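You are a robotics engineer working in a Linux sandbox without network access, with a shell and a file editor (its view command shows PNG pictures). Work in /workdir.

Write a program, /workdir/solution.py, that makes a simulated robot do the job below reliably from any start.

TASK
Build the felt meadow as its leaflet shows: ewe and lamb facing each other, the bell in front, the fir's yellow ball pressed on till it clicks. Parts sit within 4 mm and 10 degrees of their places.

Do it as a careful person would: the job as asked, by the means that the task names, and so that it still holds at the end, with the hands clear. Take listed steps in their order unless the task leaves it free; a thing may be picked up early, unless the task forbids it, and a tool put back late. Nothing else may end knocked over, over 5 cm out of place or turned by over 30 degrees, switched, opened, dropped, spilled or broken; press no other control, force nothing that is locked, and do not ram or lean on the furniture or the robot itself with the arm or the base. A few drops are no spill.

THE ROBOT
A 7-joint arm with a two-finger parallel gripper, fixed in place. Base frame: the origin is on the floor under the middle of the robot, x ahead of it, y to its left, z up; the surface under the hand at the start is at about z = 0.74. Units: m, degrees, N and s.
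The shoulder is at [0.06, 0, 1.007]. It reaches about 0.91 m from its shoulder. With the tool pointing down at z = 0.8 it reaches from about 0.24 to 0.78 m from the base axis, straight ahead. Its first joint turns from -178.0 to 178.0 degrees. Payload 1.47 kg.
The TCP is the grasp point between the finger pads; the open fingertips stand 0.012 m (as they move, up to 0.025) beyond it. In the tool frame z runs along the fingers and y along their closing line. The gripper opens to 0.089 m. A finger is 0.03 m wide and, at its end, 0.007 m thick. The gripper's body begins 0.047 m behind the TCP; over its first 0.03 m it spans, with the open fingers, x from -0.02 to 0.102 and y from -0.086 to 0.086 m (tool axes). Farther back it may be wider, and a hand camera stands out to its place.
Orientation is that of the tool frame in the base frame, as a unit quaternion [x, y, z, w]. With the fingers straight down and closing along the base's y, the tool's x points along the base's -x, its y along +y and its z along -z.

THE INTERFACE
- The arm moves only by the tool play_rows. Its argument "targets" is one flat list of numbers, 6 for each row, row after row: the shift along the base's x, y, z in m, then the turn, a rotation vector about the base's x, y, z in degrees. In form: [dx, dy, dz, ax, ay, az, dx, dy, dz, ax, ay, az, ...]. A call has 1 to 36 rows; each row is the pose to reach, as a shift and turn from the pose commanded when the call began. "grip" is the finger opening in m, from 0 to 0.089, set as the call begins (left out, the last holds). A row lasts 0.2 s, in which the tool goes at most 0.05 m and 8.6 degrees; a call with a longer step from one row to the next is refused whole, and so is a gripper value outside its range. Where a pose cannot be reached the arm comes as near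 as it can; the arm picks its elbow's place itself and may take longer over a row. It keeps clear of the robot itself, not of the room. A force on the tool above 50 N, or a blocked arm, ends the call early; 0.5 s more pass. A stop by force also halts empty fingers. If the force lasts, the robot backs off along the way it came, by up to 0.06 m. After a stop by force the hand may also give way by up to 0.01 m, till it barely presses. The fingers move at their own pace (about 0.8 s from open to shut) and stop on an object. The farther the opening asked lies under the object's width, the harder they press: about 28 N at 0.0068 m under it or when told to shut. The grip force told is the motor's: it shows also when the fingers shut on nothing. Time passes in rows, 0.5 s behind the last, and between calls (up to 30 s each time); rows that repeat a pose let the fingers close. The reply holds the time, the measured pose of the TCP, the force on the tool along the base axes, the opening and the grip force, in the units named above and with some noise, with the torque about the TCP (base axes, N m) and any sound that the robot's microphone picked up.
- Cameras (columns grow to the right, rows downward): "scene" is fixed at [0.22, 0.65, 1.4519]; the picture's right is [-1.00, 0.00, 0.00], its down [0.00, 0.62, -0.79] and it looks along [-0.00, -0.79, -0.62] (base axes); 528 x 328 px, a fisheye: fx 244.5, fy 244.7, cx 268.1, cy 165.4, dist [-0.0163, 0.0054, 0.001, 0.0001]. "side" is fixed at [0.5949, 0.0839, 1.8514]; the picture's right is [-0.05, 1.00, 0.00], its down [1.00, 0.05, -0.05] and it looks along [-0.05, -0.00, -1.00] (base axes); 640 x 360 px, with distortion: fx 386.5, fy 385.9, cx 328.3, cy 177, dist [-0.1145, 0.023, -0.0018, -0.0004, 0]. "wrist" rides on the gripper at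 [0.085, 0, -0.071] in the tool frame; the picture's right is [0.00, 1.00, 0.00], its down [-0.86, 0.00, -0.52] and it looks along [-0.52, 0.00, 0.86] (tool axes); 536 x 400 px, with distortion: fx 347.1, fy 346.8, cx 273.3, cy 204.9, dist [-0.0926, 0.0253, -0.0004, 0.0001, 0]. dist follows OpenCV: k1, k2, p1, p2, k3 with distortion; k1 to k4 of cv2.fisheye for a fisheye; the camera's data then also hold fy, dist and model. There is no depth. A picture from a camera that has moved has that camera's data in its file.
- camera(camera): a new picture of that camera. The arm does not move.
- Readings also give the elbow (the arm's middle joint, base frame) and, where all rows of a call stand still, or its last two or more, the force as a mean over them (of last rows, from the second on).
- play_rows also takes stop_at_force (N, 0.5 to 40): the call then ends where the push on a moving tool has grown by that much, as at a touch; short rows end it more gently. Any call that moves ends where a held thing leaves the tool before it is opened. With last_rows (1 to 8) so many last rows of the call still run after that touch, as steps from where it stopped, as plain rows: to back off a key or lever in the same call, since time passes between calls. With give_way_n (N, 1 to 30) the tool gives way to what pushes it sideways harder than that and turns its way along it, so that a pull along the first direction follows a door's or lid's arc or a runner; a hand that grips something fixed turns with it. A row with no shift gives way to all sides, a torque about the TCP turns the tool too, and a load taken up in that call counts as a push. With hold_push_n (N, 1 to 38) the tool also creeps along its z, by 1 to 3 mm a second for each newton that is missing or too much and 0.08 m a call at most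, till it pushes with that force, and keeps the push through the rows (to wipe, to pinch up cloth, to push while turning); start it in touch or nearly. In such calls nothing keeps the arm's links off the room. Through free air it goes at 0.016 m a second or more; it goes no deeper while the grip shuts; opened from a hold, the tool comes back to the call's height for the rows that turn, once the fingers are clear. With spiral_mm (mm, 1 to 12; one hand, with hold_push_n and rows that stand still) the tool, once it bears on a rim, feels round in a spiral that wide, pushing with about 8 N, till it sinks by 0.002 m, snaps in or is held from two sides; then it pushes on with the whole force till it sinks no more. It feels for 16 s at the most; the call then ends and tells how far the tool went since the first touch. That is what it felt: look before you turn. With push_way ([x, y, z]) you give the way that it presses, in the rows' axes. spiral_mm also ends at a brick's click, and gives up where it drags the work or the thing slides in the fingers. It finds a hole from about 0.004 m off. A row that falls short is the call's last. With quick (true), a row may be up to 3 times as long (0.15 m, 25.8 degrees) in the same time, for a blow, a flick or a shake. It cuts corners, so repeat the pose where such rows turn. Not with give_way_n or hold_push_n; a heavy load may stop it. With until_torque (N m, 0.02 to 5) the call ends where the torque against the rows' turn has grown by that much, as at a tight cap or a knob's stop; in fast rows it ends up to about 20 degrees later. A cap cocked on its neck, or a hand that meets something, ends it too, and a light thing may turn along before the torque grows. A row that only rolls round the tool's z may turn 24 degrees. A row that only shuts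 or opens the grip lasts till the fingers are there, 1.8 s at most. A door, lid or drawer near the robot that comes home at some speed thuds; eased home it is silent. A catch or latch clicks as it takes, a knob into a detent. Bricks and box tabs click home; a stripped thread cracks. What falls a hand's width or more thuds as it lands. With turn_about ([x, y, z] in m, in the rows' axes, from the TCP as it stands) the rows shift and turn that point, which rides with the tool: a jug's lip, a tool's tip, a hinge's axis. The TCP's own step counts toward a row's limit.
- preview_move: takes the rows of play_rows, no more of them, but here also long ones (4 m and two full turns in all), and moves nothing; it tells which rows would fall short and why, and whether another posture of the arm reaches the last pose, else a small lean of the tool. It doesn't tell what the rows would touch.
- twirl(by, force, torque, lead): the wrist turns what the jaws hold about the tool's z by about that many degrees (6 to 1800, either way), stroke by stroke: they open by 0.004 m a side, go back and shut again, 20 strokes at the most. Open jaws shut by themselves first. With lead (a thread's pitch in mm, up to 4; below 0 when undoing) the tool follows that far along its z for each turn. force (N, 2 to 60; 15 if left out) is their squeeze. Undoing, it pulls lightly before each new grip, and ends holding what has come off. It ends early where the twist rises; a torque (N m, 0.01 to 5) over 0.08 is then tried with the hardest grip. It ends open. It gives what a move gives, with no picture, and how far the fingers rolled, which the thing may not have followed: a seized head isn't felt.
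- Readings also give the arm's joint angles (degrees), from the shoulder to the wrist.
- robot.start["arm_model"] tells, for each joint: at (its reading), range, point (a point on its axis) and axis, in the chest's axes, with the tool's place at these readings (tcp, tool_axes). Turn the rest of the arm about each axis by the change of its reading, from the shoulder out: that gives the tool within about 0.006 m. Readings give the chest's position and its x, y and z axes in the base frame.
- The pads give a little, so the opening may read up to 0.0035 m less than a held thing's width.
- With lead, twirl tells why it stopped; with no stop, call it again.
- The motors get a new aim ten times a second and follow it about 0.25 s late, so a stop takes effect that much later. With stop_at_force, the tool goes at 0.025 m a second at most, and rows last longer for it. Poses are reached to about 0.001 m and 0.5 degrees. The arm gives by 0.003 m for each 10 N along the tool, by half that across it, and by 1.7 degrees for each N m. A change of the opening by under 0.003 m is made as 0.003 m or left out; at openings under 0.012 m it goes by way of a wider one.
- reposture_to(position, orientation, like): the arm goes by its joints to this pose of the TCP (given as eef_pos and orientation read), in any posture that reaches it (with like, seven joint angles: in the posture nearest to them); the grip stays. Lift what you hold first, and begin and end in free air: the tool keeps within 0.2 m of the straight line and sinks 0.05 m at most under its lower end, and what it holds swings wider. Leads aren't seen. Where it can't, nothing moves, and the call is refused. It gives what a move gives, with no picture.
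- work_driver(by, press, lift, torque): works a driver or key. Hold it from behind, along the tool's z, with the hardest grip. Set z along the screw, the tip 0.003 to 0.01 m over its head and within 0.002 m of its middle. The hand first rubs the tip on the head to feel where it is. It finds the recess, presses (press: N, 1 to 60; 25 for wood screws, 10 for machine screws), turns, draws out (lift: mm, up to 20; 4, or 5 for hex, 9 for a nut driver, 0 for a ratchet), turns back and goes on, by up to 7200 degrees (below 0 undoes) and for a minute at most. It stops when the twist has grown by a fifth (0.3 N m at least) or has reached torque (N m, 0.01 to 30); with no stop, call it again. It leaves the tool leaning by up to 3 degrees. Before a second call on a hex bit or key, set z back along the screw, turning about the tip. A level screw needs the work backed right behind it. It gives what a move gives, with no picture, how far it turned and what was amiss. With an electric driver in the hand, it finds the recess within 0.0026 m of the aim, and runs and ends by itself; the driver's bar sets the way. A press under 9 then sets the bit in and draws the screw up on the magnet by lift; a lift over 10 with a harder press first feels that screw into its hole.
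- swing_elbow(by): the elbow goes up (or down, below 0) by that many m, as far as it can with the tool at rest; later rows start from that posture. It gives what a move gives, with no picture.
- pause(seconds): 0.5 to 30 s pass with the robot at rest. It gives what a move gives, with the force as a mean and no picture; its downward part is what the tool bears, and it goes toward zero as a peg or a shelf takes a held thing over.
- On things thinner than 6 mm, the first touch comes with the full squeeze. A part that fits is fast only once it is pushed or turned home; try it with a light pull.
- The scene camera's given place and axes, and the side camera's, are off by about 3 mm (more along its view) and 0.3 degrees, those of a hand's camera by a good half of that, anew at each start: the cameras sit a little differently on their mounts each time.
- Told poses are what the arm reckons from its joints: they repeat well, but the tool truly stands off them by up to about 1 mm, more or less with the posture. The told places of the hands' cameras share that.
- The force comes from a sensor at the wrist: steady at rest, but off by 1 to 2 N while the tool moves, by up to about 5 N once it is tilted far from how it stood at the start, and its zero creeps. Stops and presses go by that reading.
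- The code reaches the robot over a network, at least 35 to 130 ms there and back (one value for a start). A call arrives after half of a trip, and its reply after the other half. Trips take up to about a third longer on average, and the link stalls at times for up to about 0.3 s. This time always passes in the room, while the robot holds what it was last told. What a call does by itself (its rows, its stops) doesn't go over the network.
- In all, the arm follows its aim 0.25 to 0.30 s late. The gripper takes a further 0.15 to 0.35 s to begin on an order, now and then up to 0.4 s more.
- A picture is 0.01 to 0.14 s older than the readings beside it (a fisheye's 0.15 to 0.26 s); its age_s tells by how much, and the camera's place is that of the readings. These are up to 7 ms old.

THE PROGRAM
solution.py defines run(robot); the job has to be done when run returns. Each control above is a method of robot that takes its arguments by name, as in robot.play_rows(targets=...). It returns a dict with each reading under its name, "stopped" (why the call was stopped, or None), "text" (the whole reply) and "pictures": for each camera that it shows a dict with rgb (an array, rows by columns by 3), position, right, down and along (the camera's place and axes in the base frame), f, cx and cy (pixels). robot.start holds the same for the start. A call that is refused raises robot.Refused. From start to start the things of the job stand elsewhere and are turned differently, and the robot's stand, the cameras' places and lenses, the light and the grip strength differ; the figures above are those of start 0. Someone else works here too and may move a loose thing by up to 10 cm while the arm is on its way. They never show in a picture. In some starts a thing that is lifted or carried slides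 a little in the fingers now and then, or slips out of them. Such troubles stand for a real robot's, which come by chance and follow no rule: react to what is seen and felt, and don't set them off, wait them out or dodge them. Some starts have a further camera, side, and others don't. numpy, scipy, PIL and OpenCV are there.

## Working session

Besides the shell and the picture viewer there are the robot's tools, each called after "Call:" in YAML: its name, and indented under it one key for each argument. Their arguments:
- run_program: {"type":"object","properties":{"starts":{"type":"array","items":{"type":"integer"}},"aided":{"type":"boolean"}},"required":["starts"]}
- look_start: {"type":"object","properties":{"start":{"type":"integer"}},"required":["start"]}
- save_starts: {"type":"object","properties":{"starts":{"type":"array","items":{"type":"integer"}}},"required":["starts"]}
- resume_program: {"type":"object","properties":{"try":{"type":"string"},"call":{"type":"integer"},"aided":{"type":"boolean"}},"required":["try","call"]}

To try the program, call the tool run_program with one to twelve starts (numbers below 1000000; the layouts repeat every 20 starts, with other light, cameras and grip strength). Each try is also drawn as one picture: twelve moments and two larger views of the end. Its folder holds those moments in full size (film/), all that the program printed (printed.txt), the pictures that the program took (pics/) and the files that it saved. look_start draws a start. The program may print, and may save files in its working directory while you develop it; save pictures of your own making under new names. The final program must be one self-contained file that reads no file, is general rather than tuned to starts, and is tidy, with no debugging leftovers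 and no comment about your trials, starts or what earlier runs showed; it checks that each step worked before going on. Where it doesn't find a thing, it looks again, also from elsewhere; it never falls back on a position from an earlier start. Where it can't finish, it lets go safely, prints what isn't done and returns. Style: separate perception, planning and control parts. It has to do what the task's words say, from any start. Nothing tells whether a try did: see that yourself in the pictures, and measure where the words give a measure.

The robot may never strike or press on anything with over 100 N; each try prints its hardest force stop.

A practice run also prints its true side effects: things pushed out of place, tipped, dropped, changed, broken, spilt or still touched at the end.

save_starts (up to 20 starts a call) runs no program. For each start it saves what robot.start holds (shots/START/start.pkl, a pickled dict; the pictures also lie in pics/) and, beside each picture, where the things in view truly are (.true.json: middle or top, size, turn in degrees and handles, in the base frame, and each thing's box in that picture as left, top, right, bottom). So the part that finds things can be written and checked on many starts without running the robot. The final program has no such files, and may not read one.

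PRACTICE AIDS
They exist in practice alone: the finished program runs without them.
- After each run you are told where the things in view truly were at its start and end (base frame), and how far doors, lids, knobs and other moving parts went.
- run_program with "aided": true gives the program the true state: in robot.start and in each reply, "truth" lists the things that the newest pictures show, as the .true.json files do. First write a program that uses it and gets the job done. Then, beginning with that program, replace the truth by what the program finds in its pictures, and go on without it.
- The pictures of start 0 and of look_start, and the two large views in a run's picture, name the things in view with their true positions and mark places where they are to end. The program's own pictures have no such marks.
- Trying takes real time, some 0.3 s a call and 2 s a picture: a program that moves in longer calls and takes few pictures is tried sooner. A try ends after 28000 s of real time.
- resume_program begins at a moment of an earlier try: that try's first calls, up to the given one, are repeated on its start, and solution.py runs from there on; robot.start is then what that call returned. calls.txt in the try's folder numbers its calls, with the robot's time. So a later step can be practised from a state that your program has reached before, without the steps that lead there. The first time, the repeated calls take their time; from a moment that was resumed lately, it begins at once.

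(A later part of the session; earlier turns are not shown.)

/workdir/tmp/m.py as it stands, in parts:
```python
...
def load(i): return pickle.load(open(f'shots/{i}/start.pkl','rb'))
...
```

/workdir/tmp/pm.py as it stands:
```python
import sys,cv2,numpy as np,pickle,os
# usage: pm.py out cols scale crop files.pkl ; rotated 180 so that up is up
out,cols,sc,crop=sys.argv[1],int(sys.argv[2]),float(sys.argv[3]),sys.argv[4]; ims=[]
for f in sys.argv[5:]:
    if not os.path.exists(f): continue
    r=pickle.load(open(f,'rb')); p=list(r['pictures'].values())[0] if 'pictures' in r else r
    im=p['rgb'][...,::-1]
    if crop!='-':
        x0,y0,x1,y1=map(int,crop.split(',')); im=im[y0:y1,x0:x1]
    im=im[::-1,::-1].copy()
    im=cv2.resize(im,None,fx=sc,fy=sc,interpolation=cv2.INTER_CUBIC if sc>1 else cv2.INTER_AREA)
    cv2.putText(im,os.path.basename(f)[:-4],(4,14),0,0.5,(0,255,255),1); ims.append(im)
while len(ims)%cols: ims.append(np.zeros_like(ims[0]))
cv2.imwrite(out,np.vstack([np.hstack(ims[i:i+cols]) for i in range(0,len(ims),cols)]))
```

View /workdir/tmp/a.png

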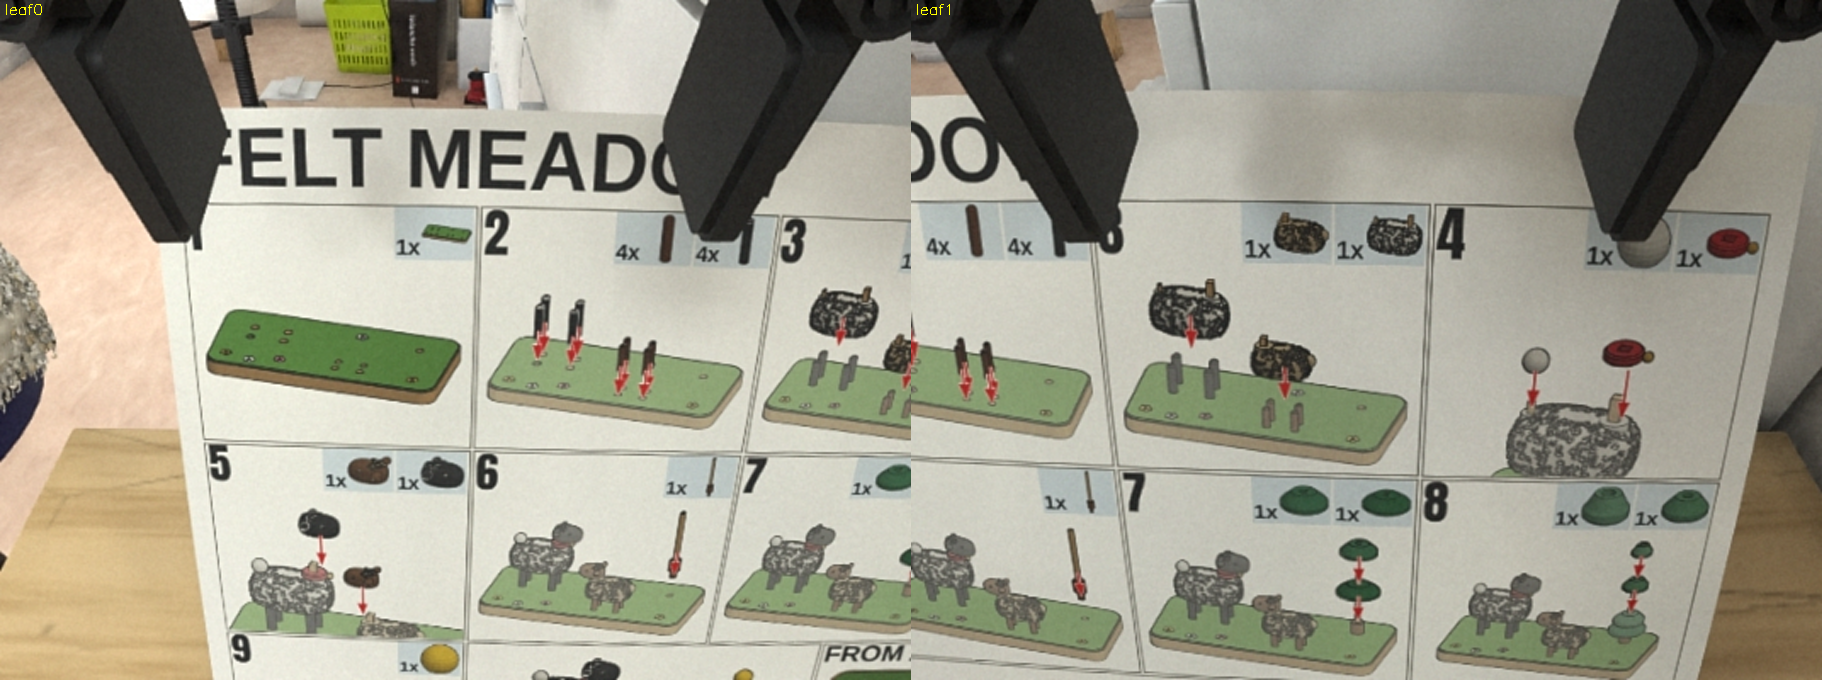

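View /workdir/tmp/b.png

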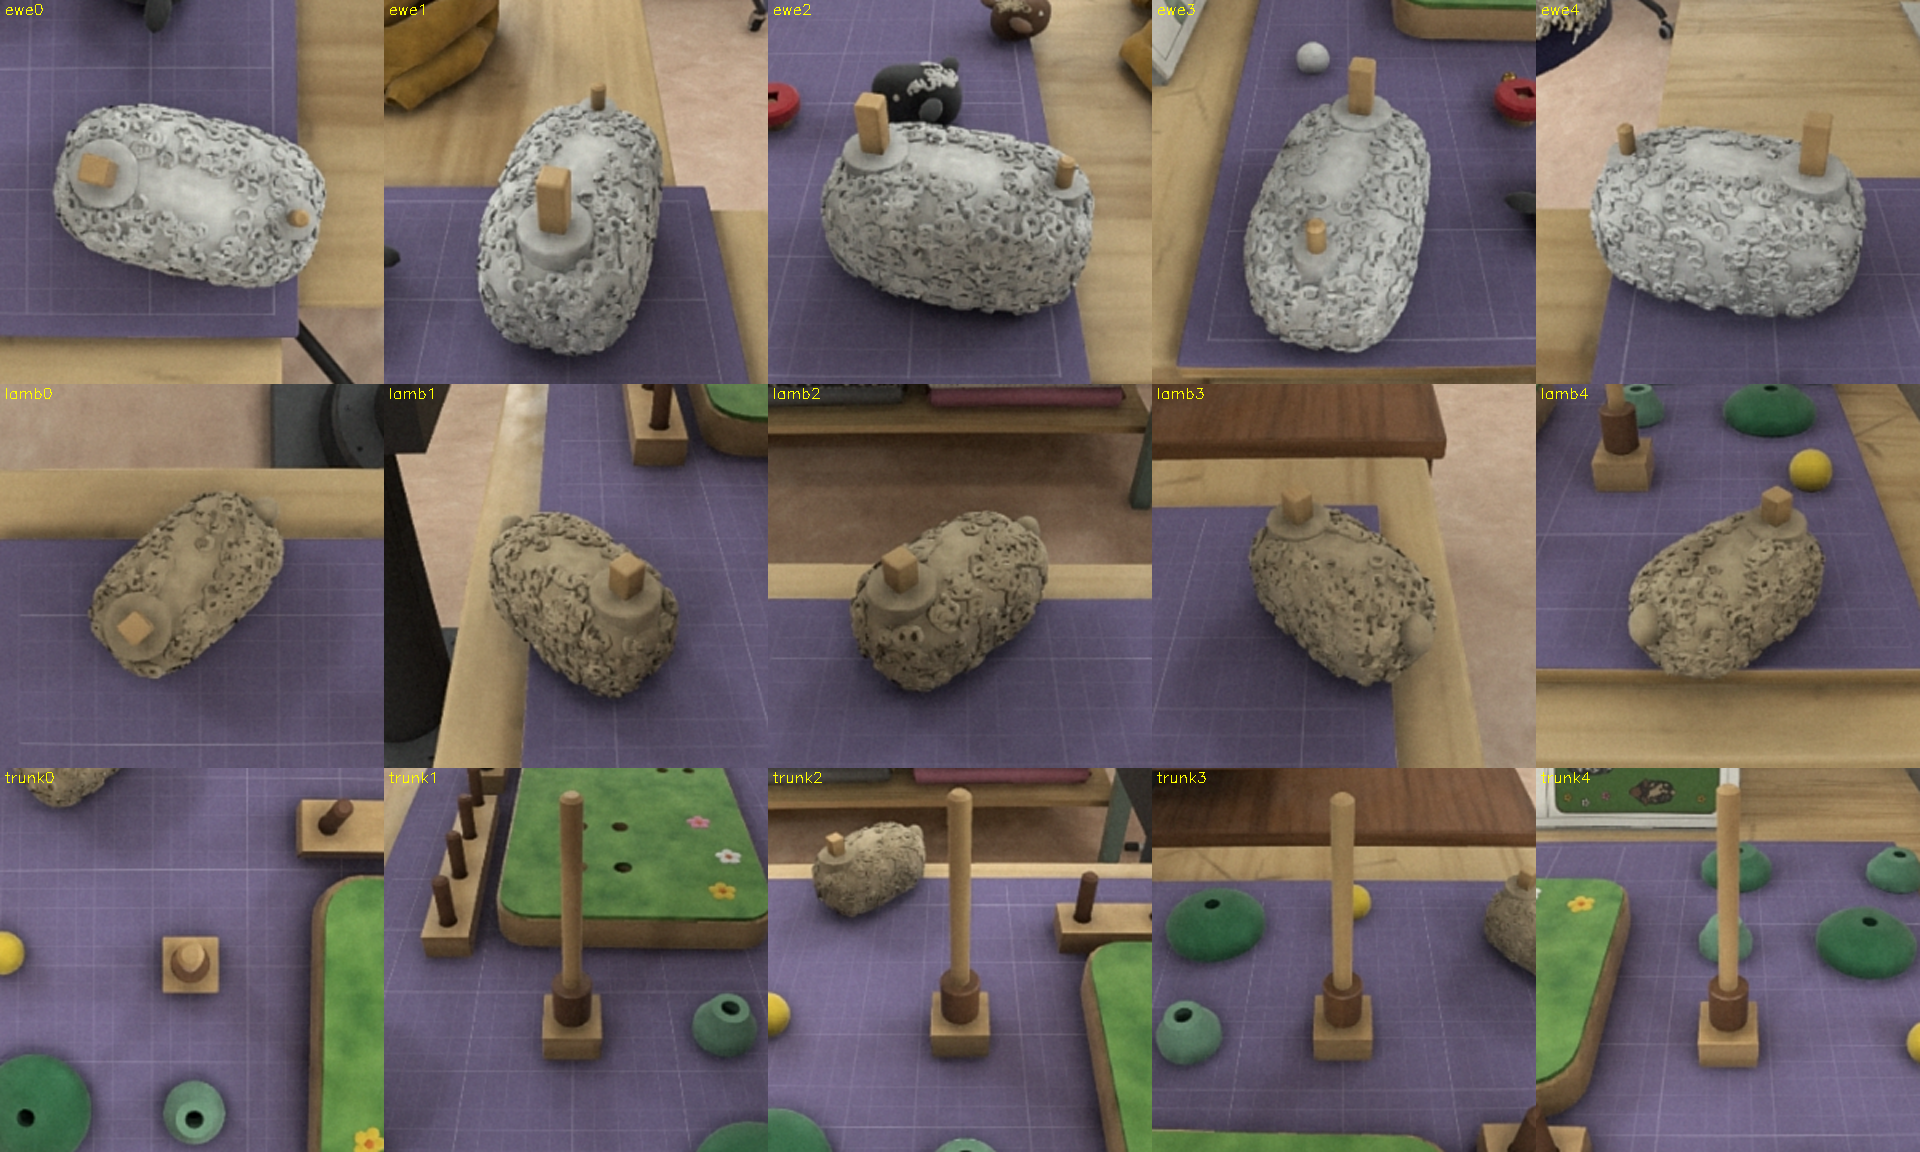

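View /workdir/tmp/c.png

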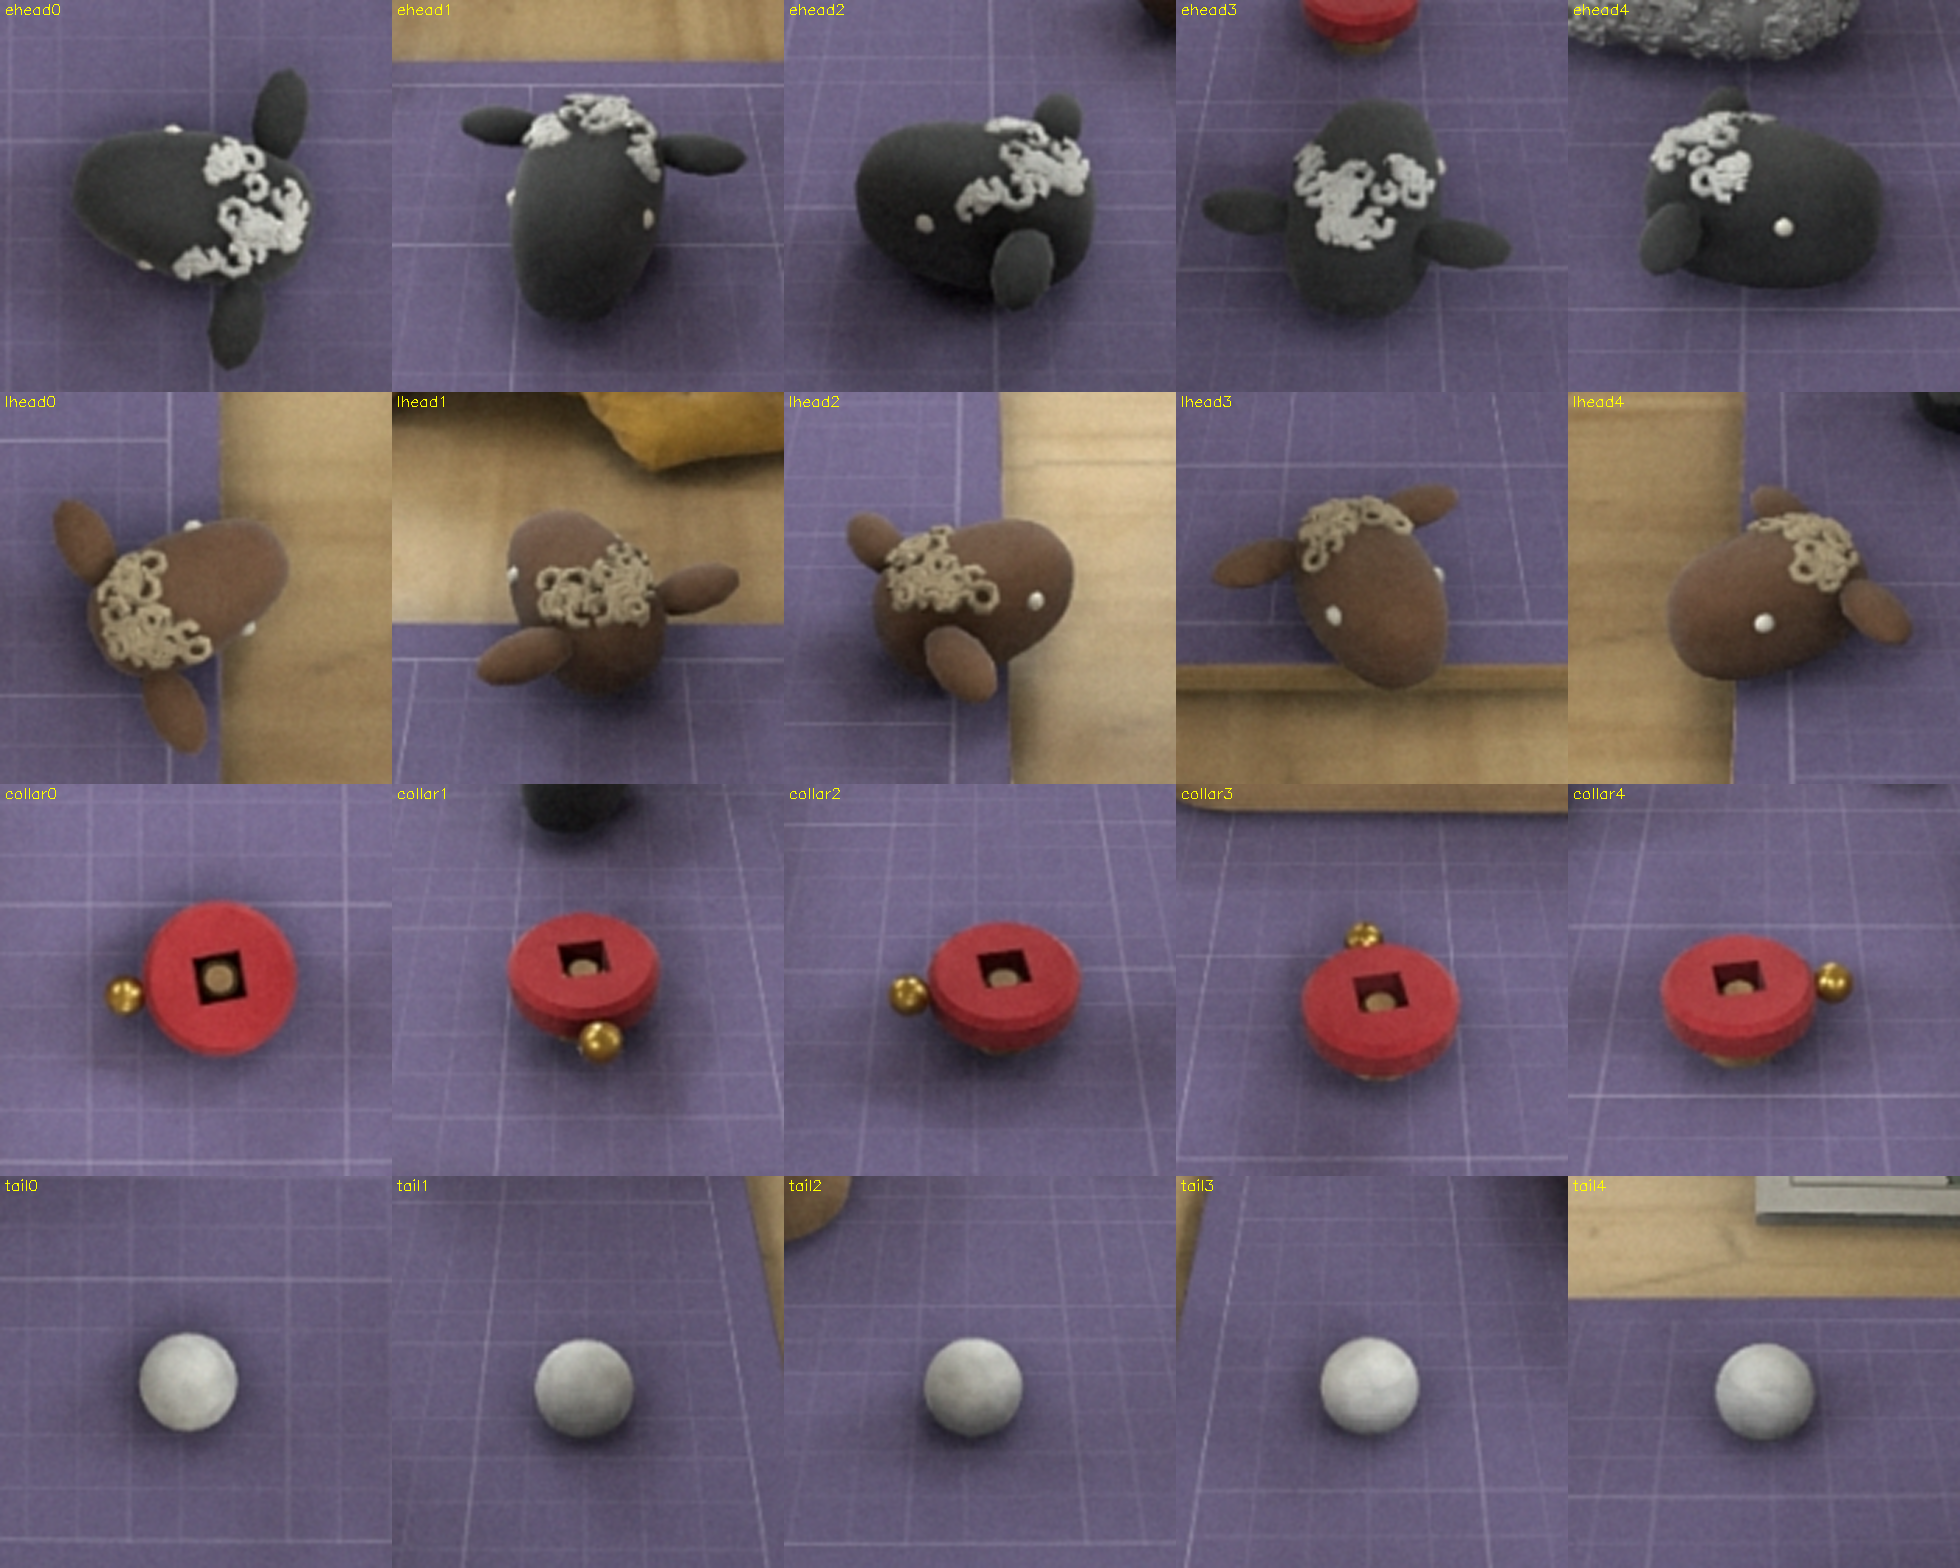

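```bash
cd /workdir; R=runs/004_start9; python3 tmp/pm.py tmp/a.png 3 1.25 - $R/tier?.pkl $R/trunk0.pkl; python3 -c "
import pickle,numpy as np
np.set_printoptions(precision=3,suppress=True,linewidth=200)
for i in range(20):
    d=pickle.load(open(f'shots/{i}/start.pkl','rb'))
    P=d['pictures']
    print(i,P['scene']['position'],P['scene']['along'],P['side']['position'],[ (p['f'],p['cx'],p['cy']) for p in [P['wrist']]],d['joint angles'])
"
```

```text
0 [0.22  0.65  1.452] [-0.004 -0.786 -0.619] [0.595 0.084 1.851] [(347.1, 273.3, 204.9)] [71.8, -28.1, -40.8, 126.9, -18.5, 75.9, -140.8]
1 [0.4   0.5   1.292] [ 0.165 -0.084 -0.983] [0.323 0.092 1.875] [(347.1, 273.3, 204.9)] [-37.9, -5.5, 2.3, 113.3, 0.2, 72.2, 144.2]
2 [0.4   0.65  1.452] [ 0.226 -0.204 -0.953] [0.246 0.175 1.836] [(347.1, 273.3, 204.9)] [80.2, -42.6, -55.8, 115.4, -34.2, 91.6, -148.2]
3 [ 0.4   -0.65   1.453] [ 0.371  0.485 -0.792] [ 0.353 -0.107  1.75 ] [(347.1, 273.3, 204.9)] [77.8, 4.8, 0.6, 98.6, 0.0, 76.6, -101.6]
4 [ 0.4   -0.65   1.452] [-0.479  0.262 -0.837] [0.179 0.019 1.833] [(347.1, 273.3, 204.9)] [62.5, -4.8, 0.4, 100.4, 0.1, 84.4, -117.1]
5 [0.22  0.65  1.292] [ 0.325 -0.693 -0.643] [0.779 0.326 1.794] [(347.1, 273.3, 204.9)] [50.7, -14.6, -18.0, 122.3, -4.7, 71.7, -145.2]
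6 [ 0.4   -0.65   1.452] [-0.676  0.41  -0.613] [ 0.383 -0.137  1.803] [(347.1, 273.3, 204.9)] [55.4, 3.2, 1.6, 96.2, -0.1, 80.5, -123.0]
7 [ 0.05  -0.5    1.452] [-0.178  0.538 -0.824] [0.767 0.231 1.819] [(347.1, 273.3, 204.9)] [37.2, 1.4, 2.2, 104.2, -0.1, 74.3, -140.6]
8 [0.4   0.65  1.452] [ 0.27   0.099 -0.958] [0.201 0.209 1.838] [(347.1, 273.3, 204.9)] [91.8, -43.7, -61.8, 120.0, -37.8, 85.6, -138.3]
9 [0.05  0.65  1.453] [ 0.897 -0.418 -0.144] [0.327 0.166 1.818] [(347.1, 273.3, 204.9)] [-31.8, -1.1, -0.9, 102.9, 0.0, 78.3, 147.3]
10 [0.05  0.5   1.292] [ 0.241 -0.751 -0.615] [ 0.384 -0.249  2.097] [(347.1, 273.3, 204.9)] [40.2, -10.7, -3.6, 115.8, -0.6, 74.7, -143.3]
11 [ 0.4   -0.5    1.452] [-0.079  0.882 -0.466] [0.277 0.001 1.795] [(347.1, 273.3, 204.9)] [71.5, -21.2, 0.0, 119.3, 0.0, 81.8, -108.6]
12 [0.4   0.65  1.453] [ 0.105 -0.931 -0.35 ] [ 0.496 -0.212  1.766] [(347.1, 273.3, 204.9)] [-44.0, -14.1, 15.3, 120.6, 3.9, 73.1, 149.8]
13 [0.4   0.5   1.453] [-0.347 -0.63  -0.695] [0.255 0.171 1.82 ] [(347.1, 273.3, 204.9)] [93.2, -31.1, -74.0, 108.6, -30.2, 82.2, -153.8]
14 [0.22  0.65  1.452] [ 0.693 -0.18  -0.698] [ 0.598 -0.195  1.77 ] [(347.1, 273.3, 204.9)] [67.6, -39.0, -37.7, 126.1, -22.6, 86.8, -142.0]
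15 [0.4   0.65  1.452] [ 0.36  -0.228 -0.904] [ 0.606 -0.07   1.785] [(347.1, 273.3, 204.9)] [51.0, 3.3, 0.8, 93.8, -0.1, 82.9, -128.2]
16 [0.22  0.5   1.452] [ 0.381  0.13  -0.915] [0.361 0.117 1.842] [(347.1, 273.3, 204.9)] [-45.6, -14.5, 21.3, 124.4, 5.6, 69.2, 153.1]
17 [0.4   0.65  1.292] [-0.251 -0.934 -0.255] [ 0.289 -0.246  2.128] [(347.1, 273.3, 204.9)] [64.1, -16.0, 3.2, 115.1, 0.9, 80.8, -113.0]
18 [ 0.4   -0.5    1.292] [-0.46   0.624 -0.631] [ 0.439 -0.175  1.822] [(347.1, 273.3, 204.9)] [39.6, -10.2, -0.9, 109.3, -0.2, 80.9, -141.4]
19 [0.4   0.5   1.292] [ 0.112 -0.924 -0.365] [ 0.315 -0.008  1.851] [(347.1, 273.3, 204.9)] [-32.1, 1.0, -2.6, 106.9, 0.1, 72.0, 145.1]
```

View /workdir/tmp/a.png

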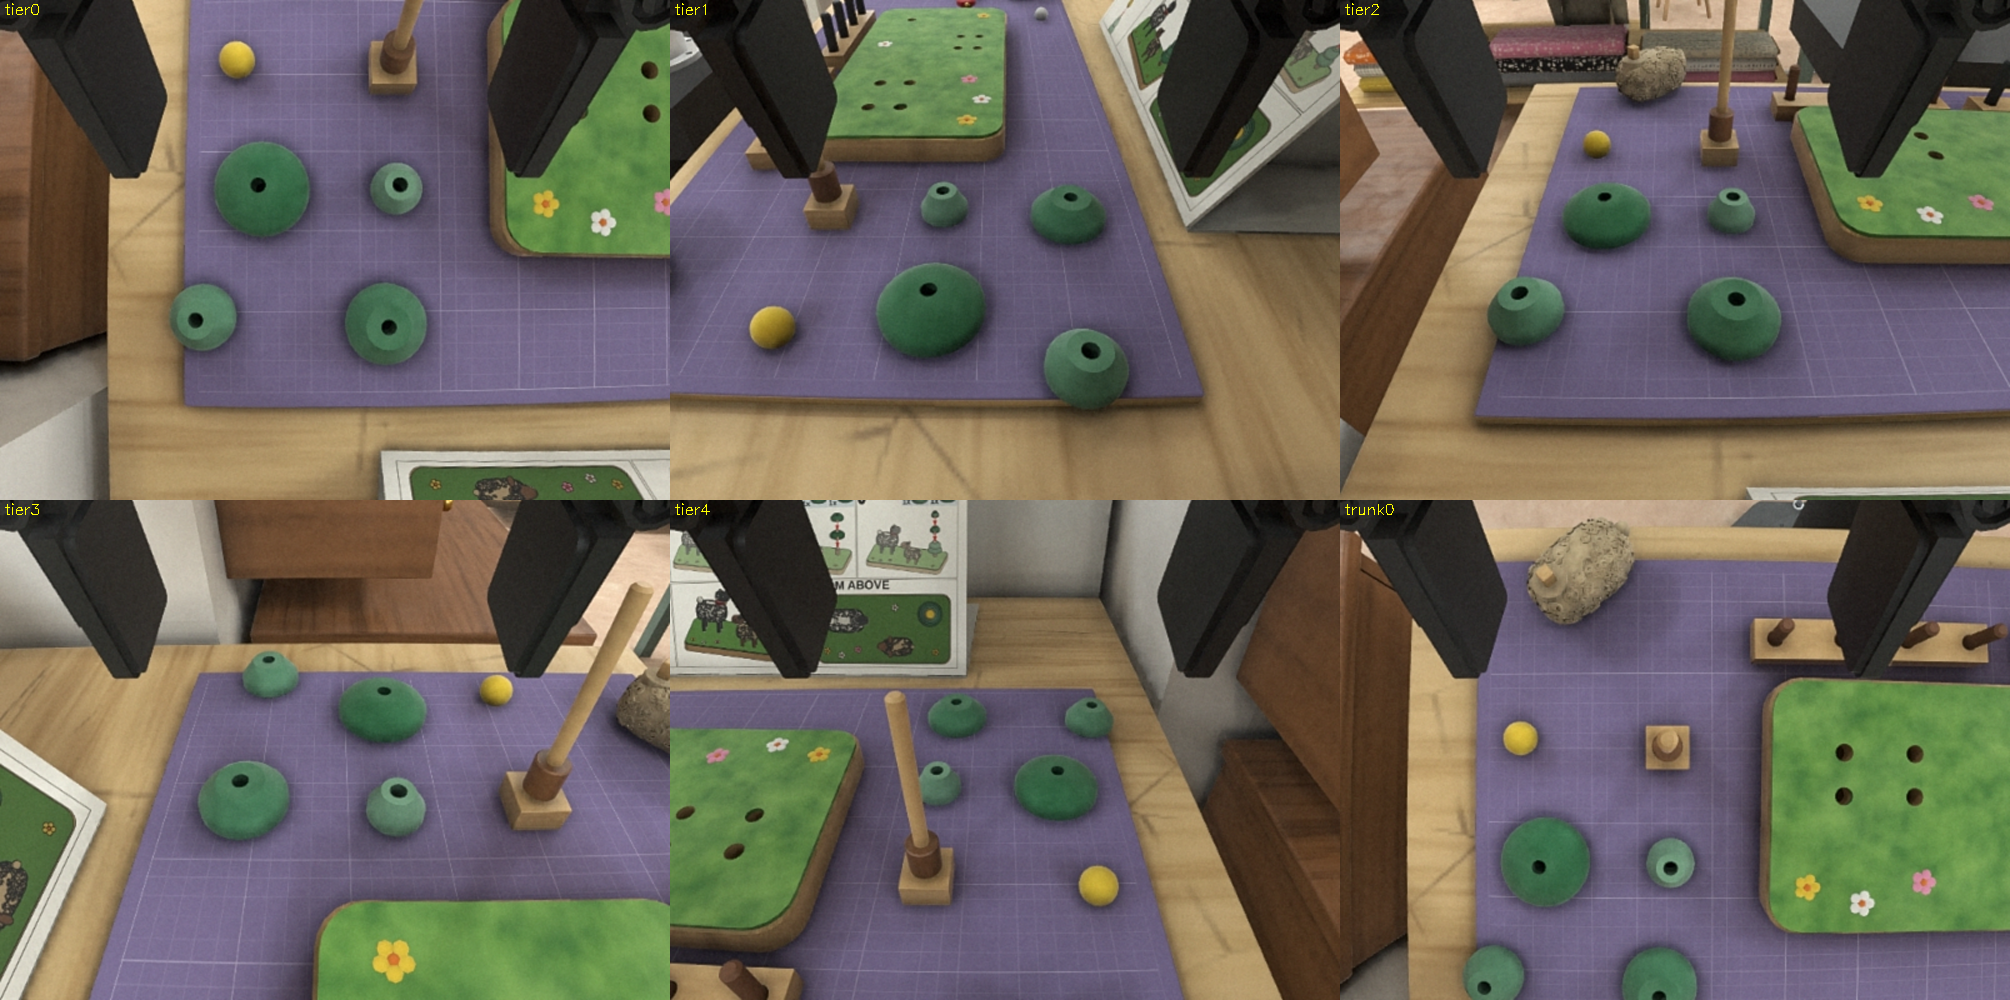

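View /workdir/tmp/all_scene.png

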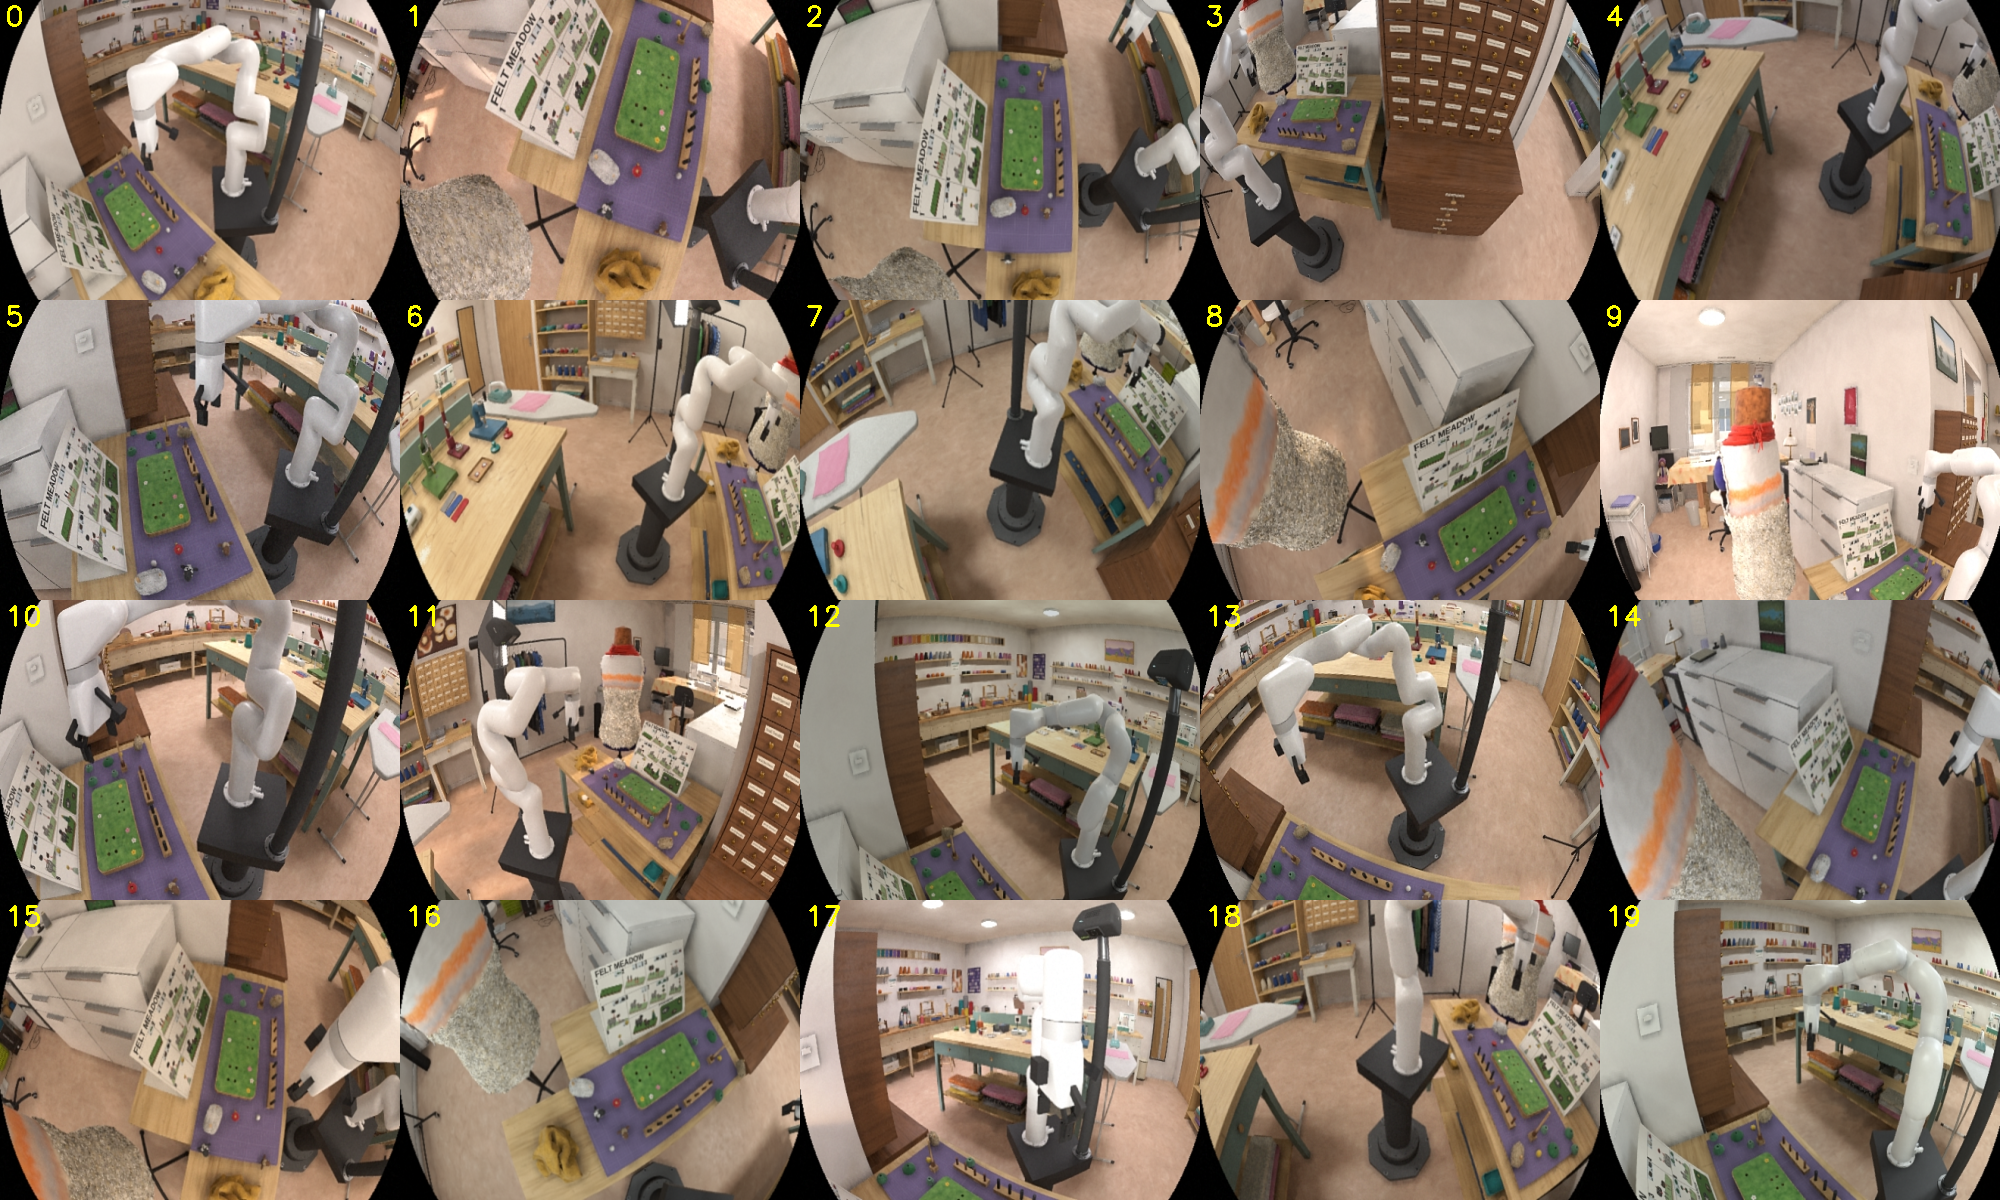

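View /workdir/runs/004_start9/film.png

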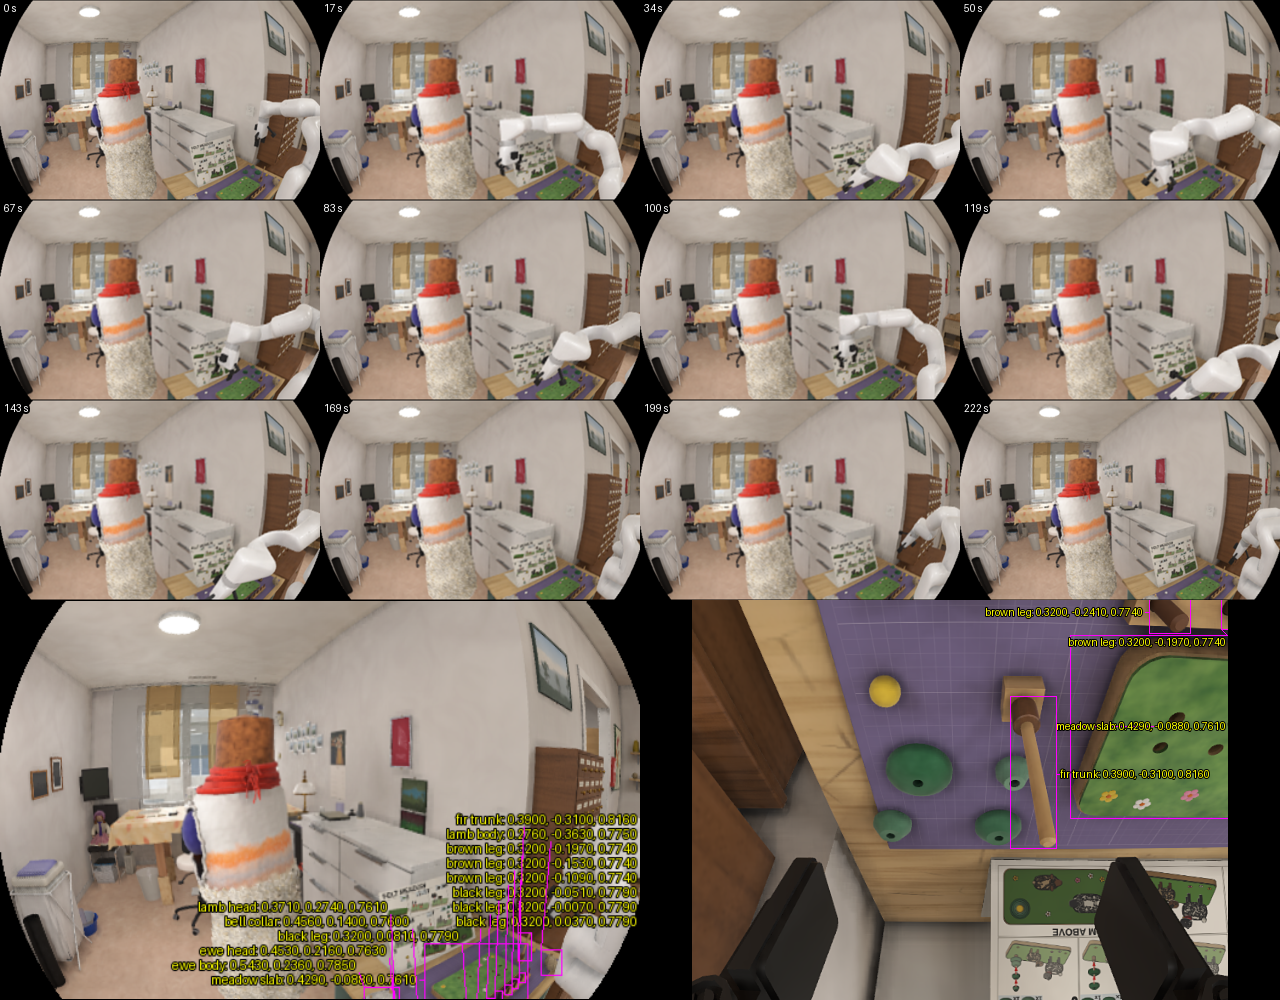

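```bash
cd /workdir; cat > dev/base.py <<'E'
import numpy as np, cv2, pickle, time
from scipy.spatial.transform import Rotation as Rot
np.set_printoptions(precision=4, suppress=True, linewidth=160)
def unit(v): v=np.asarray(v,float); return v/np.linalg.norm(v)
RD=Rot.from_quat([0,1,0,0])
def down(yaw, lean=0, roll=0):
    return Rot.from_euler('ZYX',[yaw,-lean,roll],degrees=True)*RD
def angles(R):
    y,l,r=(R*RD.inv()).as_euler('ZYX',degrees=True); return np.array([y,-l,r])
CAM=np.array([0.085,0,-0.071])
def wrap(a): return (a+180)%360-180
class Arm:
    def __init__(s,robot):
        s.r=robot; s.take(robot.start); s.t0=time.time()
    def take(s,r):
        s.last=r; s.p=np.array(r['eef_pos']); s.R=Rot.from_quat(r['orientation'])
        if r['stopped']: print('STOP',r['stopped'])
        return r
    def rows(s,poses,**kw):
        t=[]
        for p,R in poses: t+=list(np.asarray(p)-s.p)+list((R*s.R.inv()).as_rotvec(degrees=True))
        return s.take(s.r.play_rows(targets=[float(x) for x in t],**kw))
    def go(s,p,R=None,step=0.045,hold=0,**kw):
        p=np.array(p,float); R=s.R if R is None else R
        a0,a1=angles(s.R),angles(R)
        az=lambda q: np.degrees(np.arctan2(q[1],q[0]-0.06))
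        j7=s.last['joint angles']; 
        cur=az(s.p)+180-j7[6]-(az(s.p)-j7[0]-j7[2])*0.5
        a0[0]=cur+wrap(a0[0]-cur)
        a1[0]=az(p)+180+wrap(a1[0]-az(p)-180)
        d=p-s.p; w=a1-a0; p0=s.p
        n=int(max(1,np.ceil(np.linalg.norm(d)/step),np.ceil(np.abs(w).sum()/8)))
        P=[(p0+d*k/n,down(*(a0+w*k/n))) for k in range(1,n+1)]+[(p,R)]*hold
        for i in range(0,len(P),20):
            r=s.rows(P[i:i+20],**kw)
            if r['stopped']: break
        e=s.p-p; ea=(s.R*R.inv()).as_rotvec(degrees=True)
        if np.linalg.norm(e)>0.002 and not kw: print('off',e,r['text'])
        s.err=np.r_[e*1000,ea]
        return r
    def shot(s,name,cam='wrist'):
        r=s.r.camera(camera=cam); r=dict(r); r['state']=s.last
        pickle.dump(r,open(f'{name}.pkl','wb'))
        return r
    def view(s,target,yaw,elev,dist):
        R=down(yaw,58.85-elev)
        along=R.apply([-0.517,0,0.856])
        return np.array(target)-along*dist-R.apply(CAM),R
    def grip(s,w):
        return s.rows([(s.p,s.R)],grip=w)
E
cat dev/base.py > solution.py; cat >> solution.py <<'E'
def run(robot):
    a=Arm(robot)
    c=np.array([0.424,0.311,0.773]); k=0
    for yaw,el,d in [(90,59,0.3),(135,59,0.3),(135,85,0.3),(180,59,0.3),(225,59,0.3),(225,85,0.3),(225,45,0.25),(225,59,0.2),(270,59,0.3),(315,59,0.3),(315,85,0.3),(360,59,0.3),(360,59,0.22)]:
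        p,R=a.view(c,yaw,el,d)
        r=a.go(p,R,hold=1); print(k,a.err.round(2),r['joint angles'],r["joints allow a turn about the tool's z of"],r['force'],round(time.time()-a.t0,1),r['time'])
        a.shot(f'slab{k:02d}'); k+=1
    for w in (0.07,0.055,0.04,0.025,0.012,0.0):
        r=a.grip(w); print(w,r['grip_width'],r['gripper_force'],r['time']); a.shot(f'fing{int(w*1000):02d}')
    a.grip(0.089)
    B=Rot.from_euler('z',-45,degrees=True)
    for n,t in (('black',[-0.073,-0.15,0.01]),('brown',[0.073,-0.15,0.005])):
        for k,(yaw,el) in enumerate([(135,59),(225,85),(225,40),(315,59)]):
            p,R=a.view(c+B.apply(t),yaw,el,0.2); a.go(p,R,hold=1); a.shot(f'{n}{k}')
E
```

```text
(no output)
```

Call:
run_program:
  starts: [17]

```text
start 17: the program ran to its end; ended at 75 s after 58 calls; force stops 0; side effects: none; picture: runs/005_start17/film.png
truly, at the start (base frame, m): meadow slab middle [0.424, 0.311, 0.761], turned -45.0 degrees; black leg middle [0.204, 0.319, 0.779], turned -45.0 degrees; black leg middle [0.235, 0.288, 0.779], turned -45.0 degrees; black leg middle [0.266, 0.257, 0.779], turned -45.0 degrees; black leg middle [0.298, 0.226, 0.779], turned -45.0 degrees; ewe body middle [0.32, 0.526, 0.785], turned -88.0 degrees; ewe head middle [0.093, 0.429, 0.763], turned 113.0 degrees; bell collar middle [0.258, 0.457, 0.76], turned -35.0 degrees; tail pompom middle [0.159, 0.361, 0.757], turned -50.0 degrees; brown leg middle [0.339, 0.185, 0.774], turned -45.0 degrees; brown leg middle [0.37, 0.154, 0.774], turned -45.0 degrees; brown leg middle [0.401, 0.122, 0.774], turned -45.0 degrees; brown leg middle [0.432, 0.091, 0.774], turned -45.0 degrees; lamb body middle [0.536, -0.064, 0.775], turned 111.0 degrees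; lamb head middle [0.213, 0.39, 0.761], turned 106.0 degrees; fir trunk middle [0.53, 0.092, 0.816], turned -45.0 degrees
truly, at the end (base frame, m): meadow slab middle [0.424, 0.311, 0.761], turned -45.0 degrees; black leg middle [0.204, 0.319, 0.779], turned -45.0 degrees; black leg middle [0.235, 0.288, 0.779], turned -45.0 degrees; black leg middle [0.266, 0.257, 0.779], turned -45.0 degrees; black leg middle [0.298, 0.226, 0.779], turned -45.0 degrees; ewe body middle [0.32, 0.526, 0.785], turned -88.0 degrees; ewe head middle [0.093, 0.429, 0.763], turned 113.0 degrees; bell collar middle [0.258, 0.457, 0.76], turned -35.0 degrees; tail pompom middle [0.159, 0.361, 0.757], turned -50.0 degrees; brown leg middle [0.339, 0.185, 0.774], turned -45.0 degrees; brown leg middle [0.37, 0.154, 0.774], turned -45.0 degrees; brown leg middle [0.401, 0.122, 0.774], turned -45.0 degrees; brown leg middle [0.432, 0.091, 0.774], turned -45.0 degrees; lamb body middle [0.536, -0.064, 0.775], turned 111.0 degrees; lamb head middle [0.213, 0.39, 0.761], turned 106.0 degrees; fir trunk middle [0.53, 0.092, 0.816], turned -45.0 degrees
0 [ 0.4   0.81  0.22 -0.09 -0.08 -0.4 ] [19.5, -5.6, 13.9, 124.3, 1.1, 61.2, 123.2] [50.0, -300.0] [0.1, 0.0, 0.0] 6.6 8.3
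1 [ 0.68 -0.28  0.82 -0.24 -0.12  0.33] [19.4, 4.4, 13.4, 113.1, -1.6, 62.7, 78.1] [90.0, -250.0] [0.1, 0.1, 0.0] 9.2 10.4
2 [-0.89  0.39 -0.88  0.2   0.31  0.01] [32.1, 4.4, 22.7, 113.7, -29.0, 69.8, 111.9] [60.0, -280.0] [0.1, 0.1, 0.1] 11.0 12.1
3 [-0.11 -0.2   0.22  0.23 -0.31  0.  ] [19.7, 12.6, 17.5, 103.4, -4.3, 64.1, 38.7] [140.0, -220.0] [-0.2, -0.1, -0.1] 13.4 14.8
4 [ 0.08  0.18  0.12 -0.12 -0.15 -0.08] [23.1, 16.1, 20.4, 99.0, -6.3, 65.8, 0.5] [180.0, -210.0] [-0.1, 0.0, -0.2] 15.8 16.9
5 [ 0.31 -0.59 -0.18 -0.11  0.08  0.02] [22.4, -18.0, 17.3, 143.7, 15.7, 28.4, -17.1] [210.0, -210.0] [0.0, 0.0, -0.1] 17.6 18.6
6 [-0.29  0.41 -0.15 -0.31  0.2   0.03] [26.2, 33.2, 20.9, 82.4, -11.5, 80.8, 3.5] [180.0, -200.0] [-0.4, 0.2, 0.0] 19.6 20.6
7 [ 0.07 -0.23  0.25  0.19 -0.02  0.03] [18.4, 12.3, 23.1, 119.2, -6.1, 49.3, -0.1] [180.0, -210.0] [-0.1, 0.0, 0.1] 21.5 21.9
8 [ 0.2   0.49  0.32  0.26 -0.08 -0.16] [18.7, 12.5, 30.1, 104.7, -6.7, 64.1, -38.9] [220.0, -140.0] [0.1, 0.2, -0.1] 23.7 24.0
9 [-0.18 -1.02 -0.48 -0.   -0.15 -0.13] [15.0, 2.3, 34.2, 116.2, -1.3, 61.8, -85.1] [260.0, -90.0] [0.0, 0.4, 0.0] 25.8 26.1
10 [ 0.09  0.11  0.92  0.24 -0.25  0.16] [2.8, 8.0, 25.5, 109.3, 22.7, 72.6, -115.5] [290.0, -60.0] [-0.2, 0.3, -0.1] 27.7 27.8
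11 [ 0.11  0.6  -0.78 -0.46  0.08  0.12] [12.3, -8.1, 33.1, 125.7, 4.7, 61.6, -137.3] [330.0, -40.0] [0.1, 0.0, -0.2] 29.8 30.5
12 [-0.57  0.1   0.11 -0.11 -0.04  0.11] [10.9, 3.8, 32.3, 126.5, -2.6, 50.5, -135.3] [310.0, -40.0] [-0.1, 0.2, 0.1] 31.4 31.9
0.07 0.07 0.1 33.4
0.055 0.0549 0.1 34.7
0.04 0.0399 0.1 36.0
0.025 0.0248 0.1 37.3
0.012 0.0119 0.0 38.6
0.0 0.0 22.9 40.0
```

```bash
cd /workdir; R=$(ls -d runs/* | tail -1); python3 tmp/pm.py tmp/a.png 4 0.9 - $R/slab0[0-7].pkl $R/fing{55,25,12,00}.pkl $R/black[12].pkl $R/brown[12].pkl
```

```text
(no output)
```

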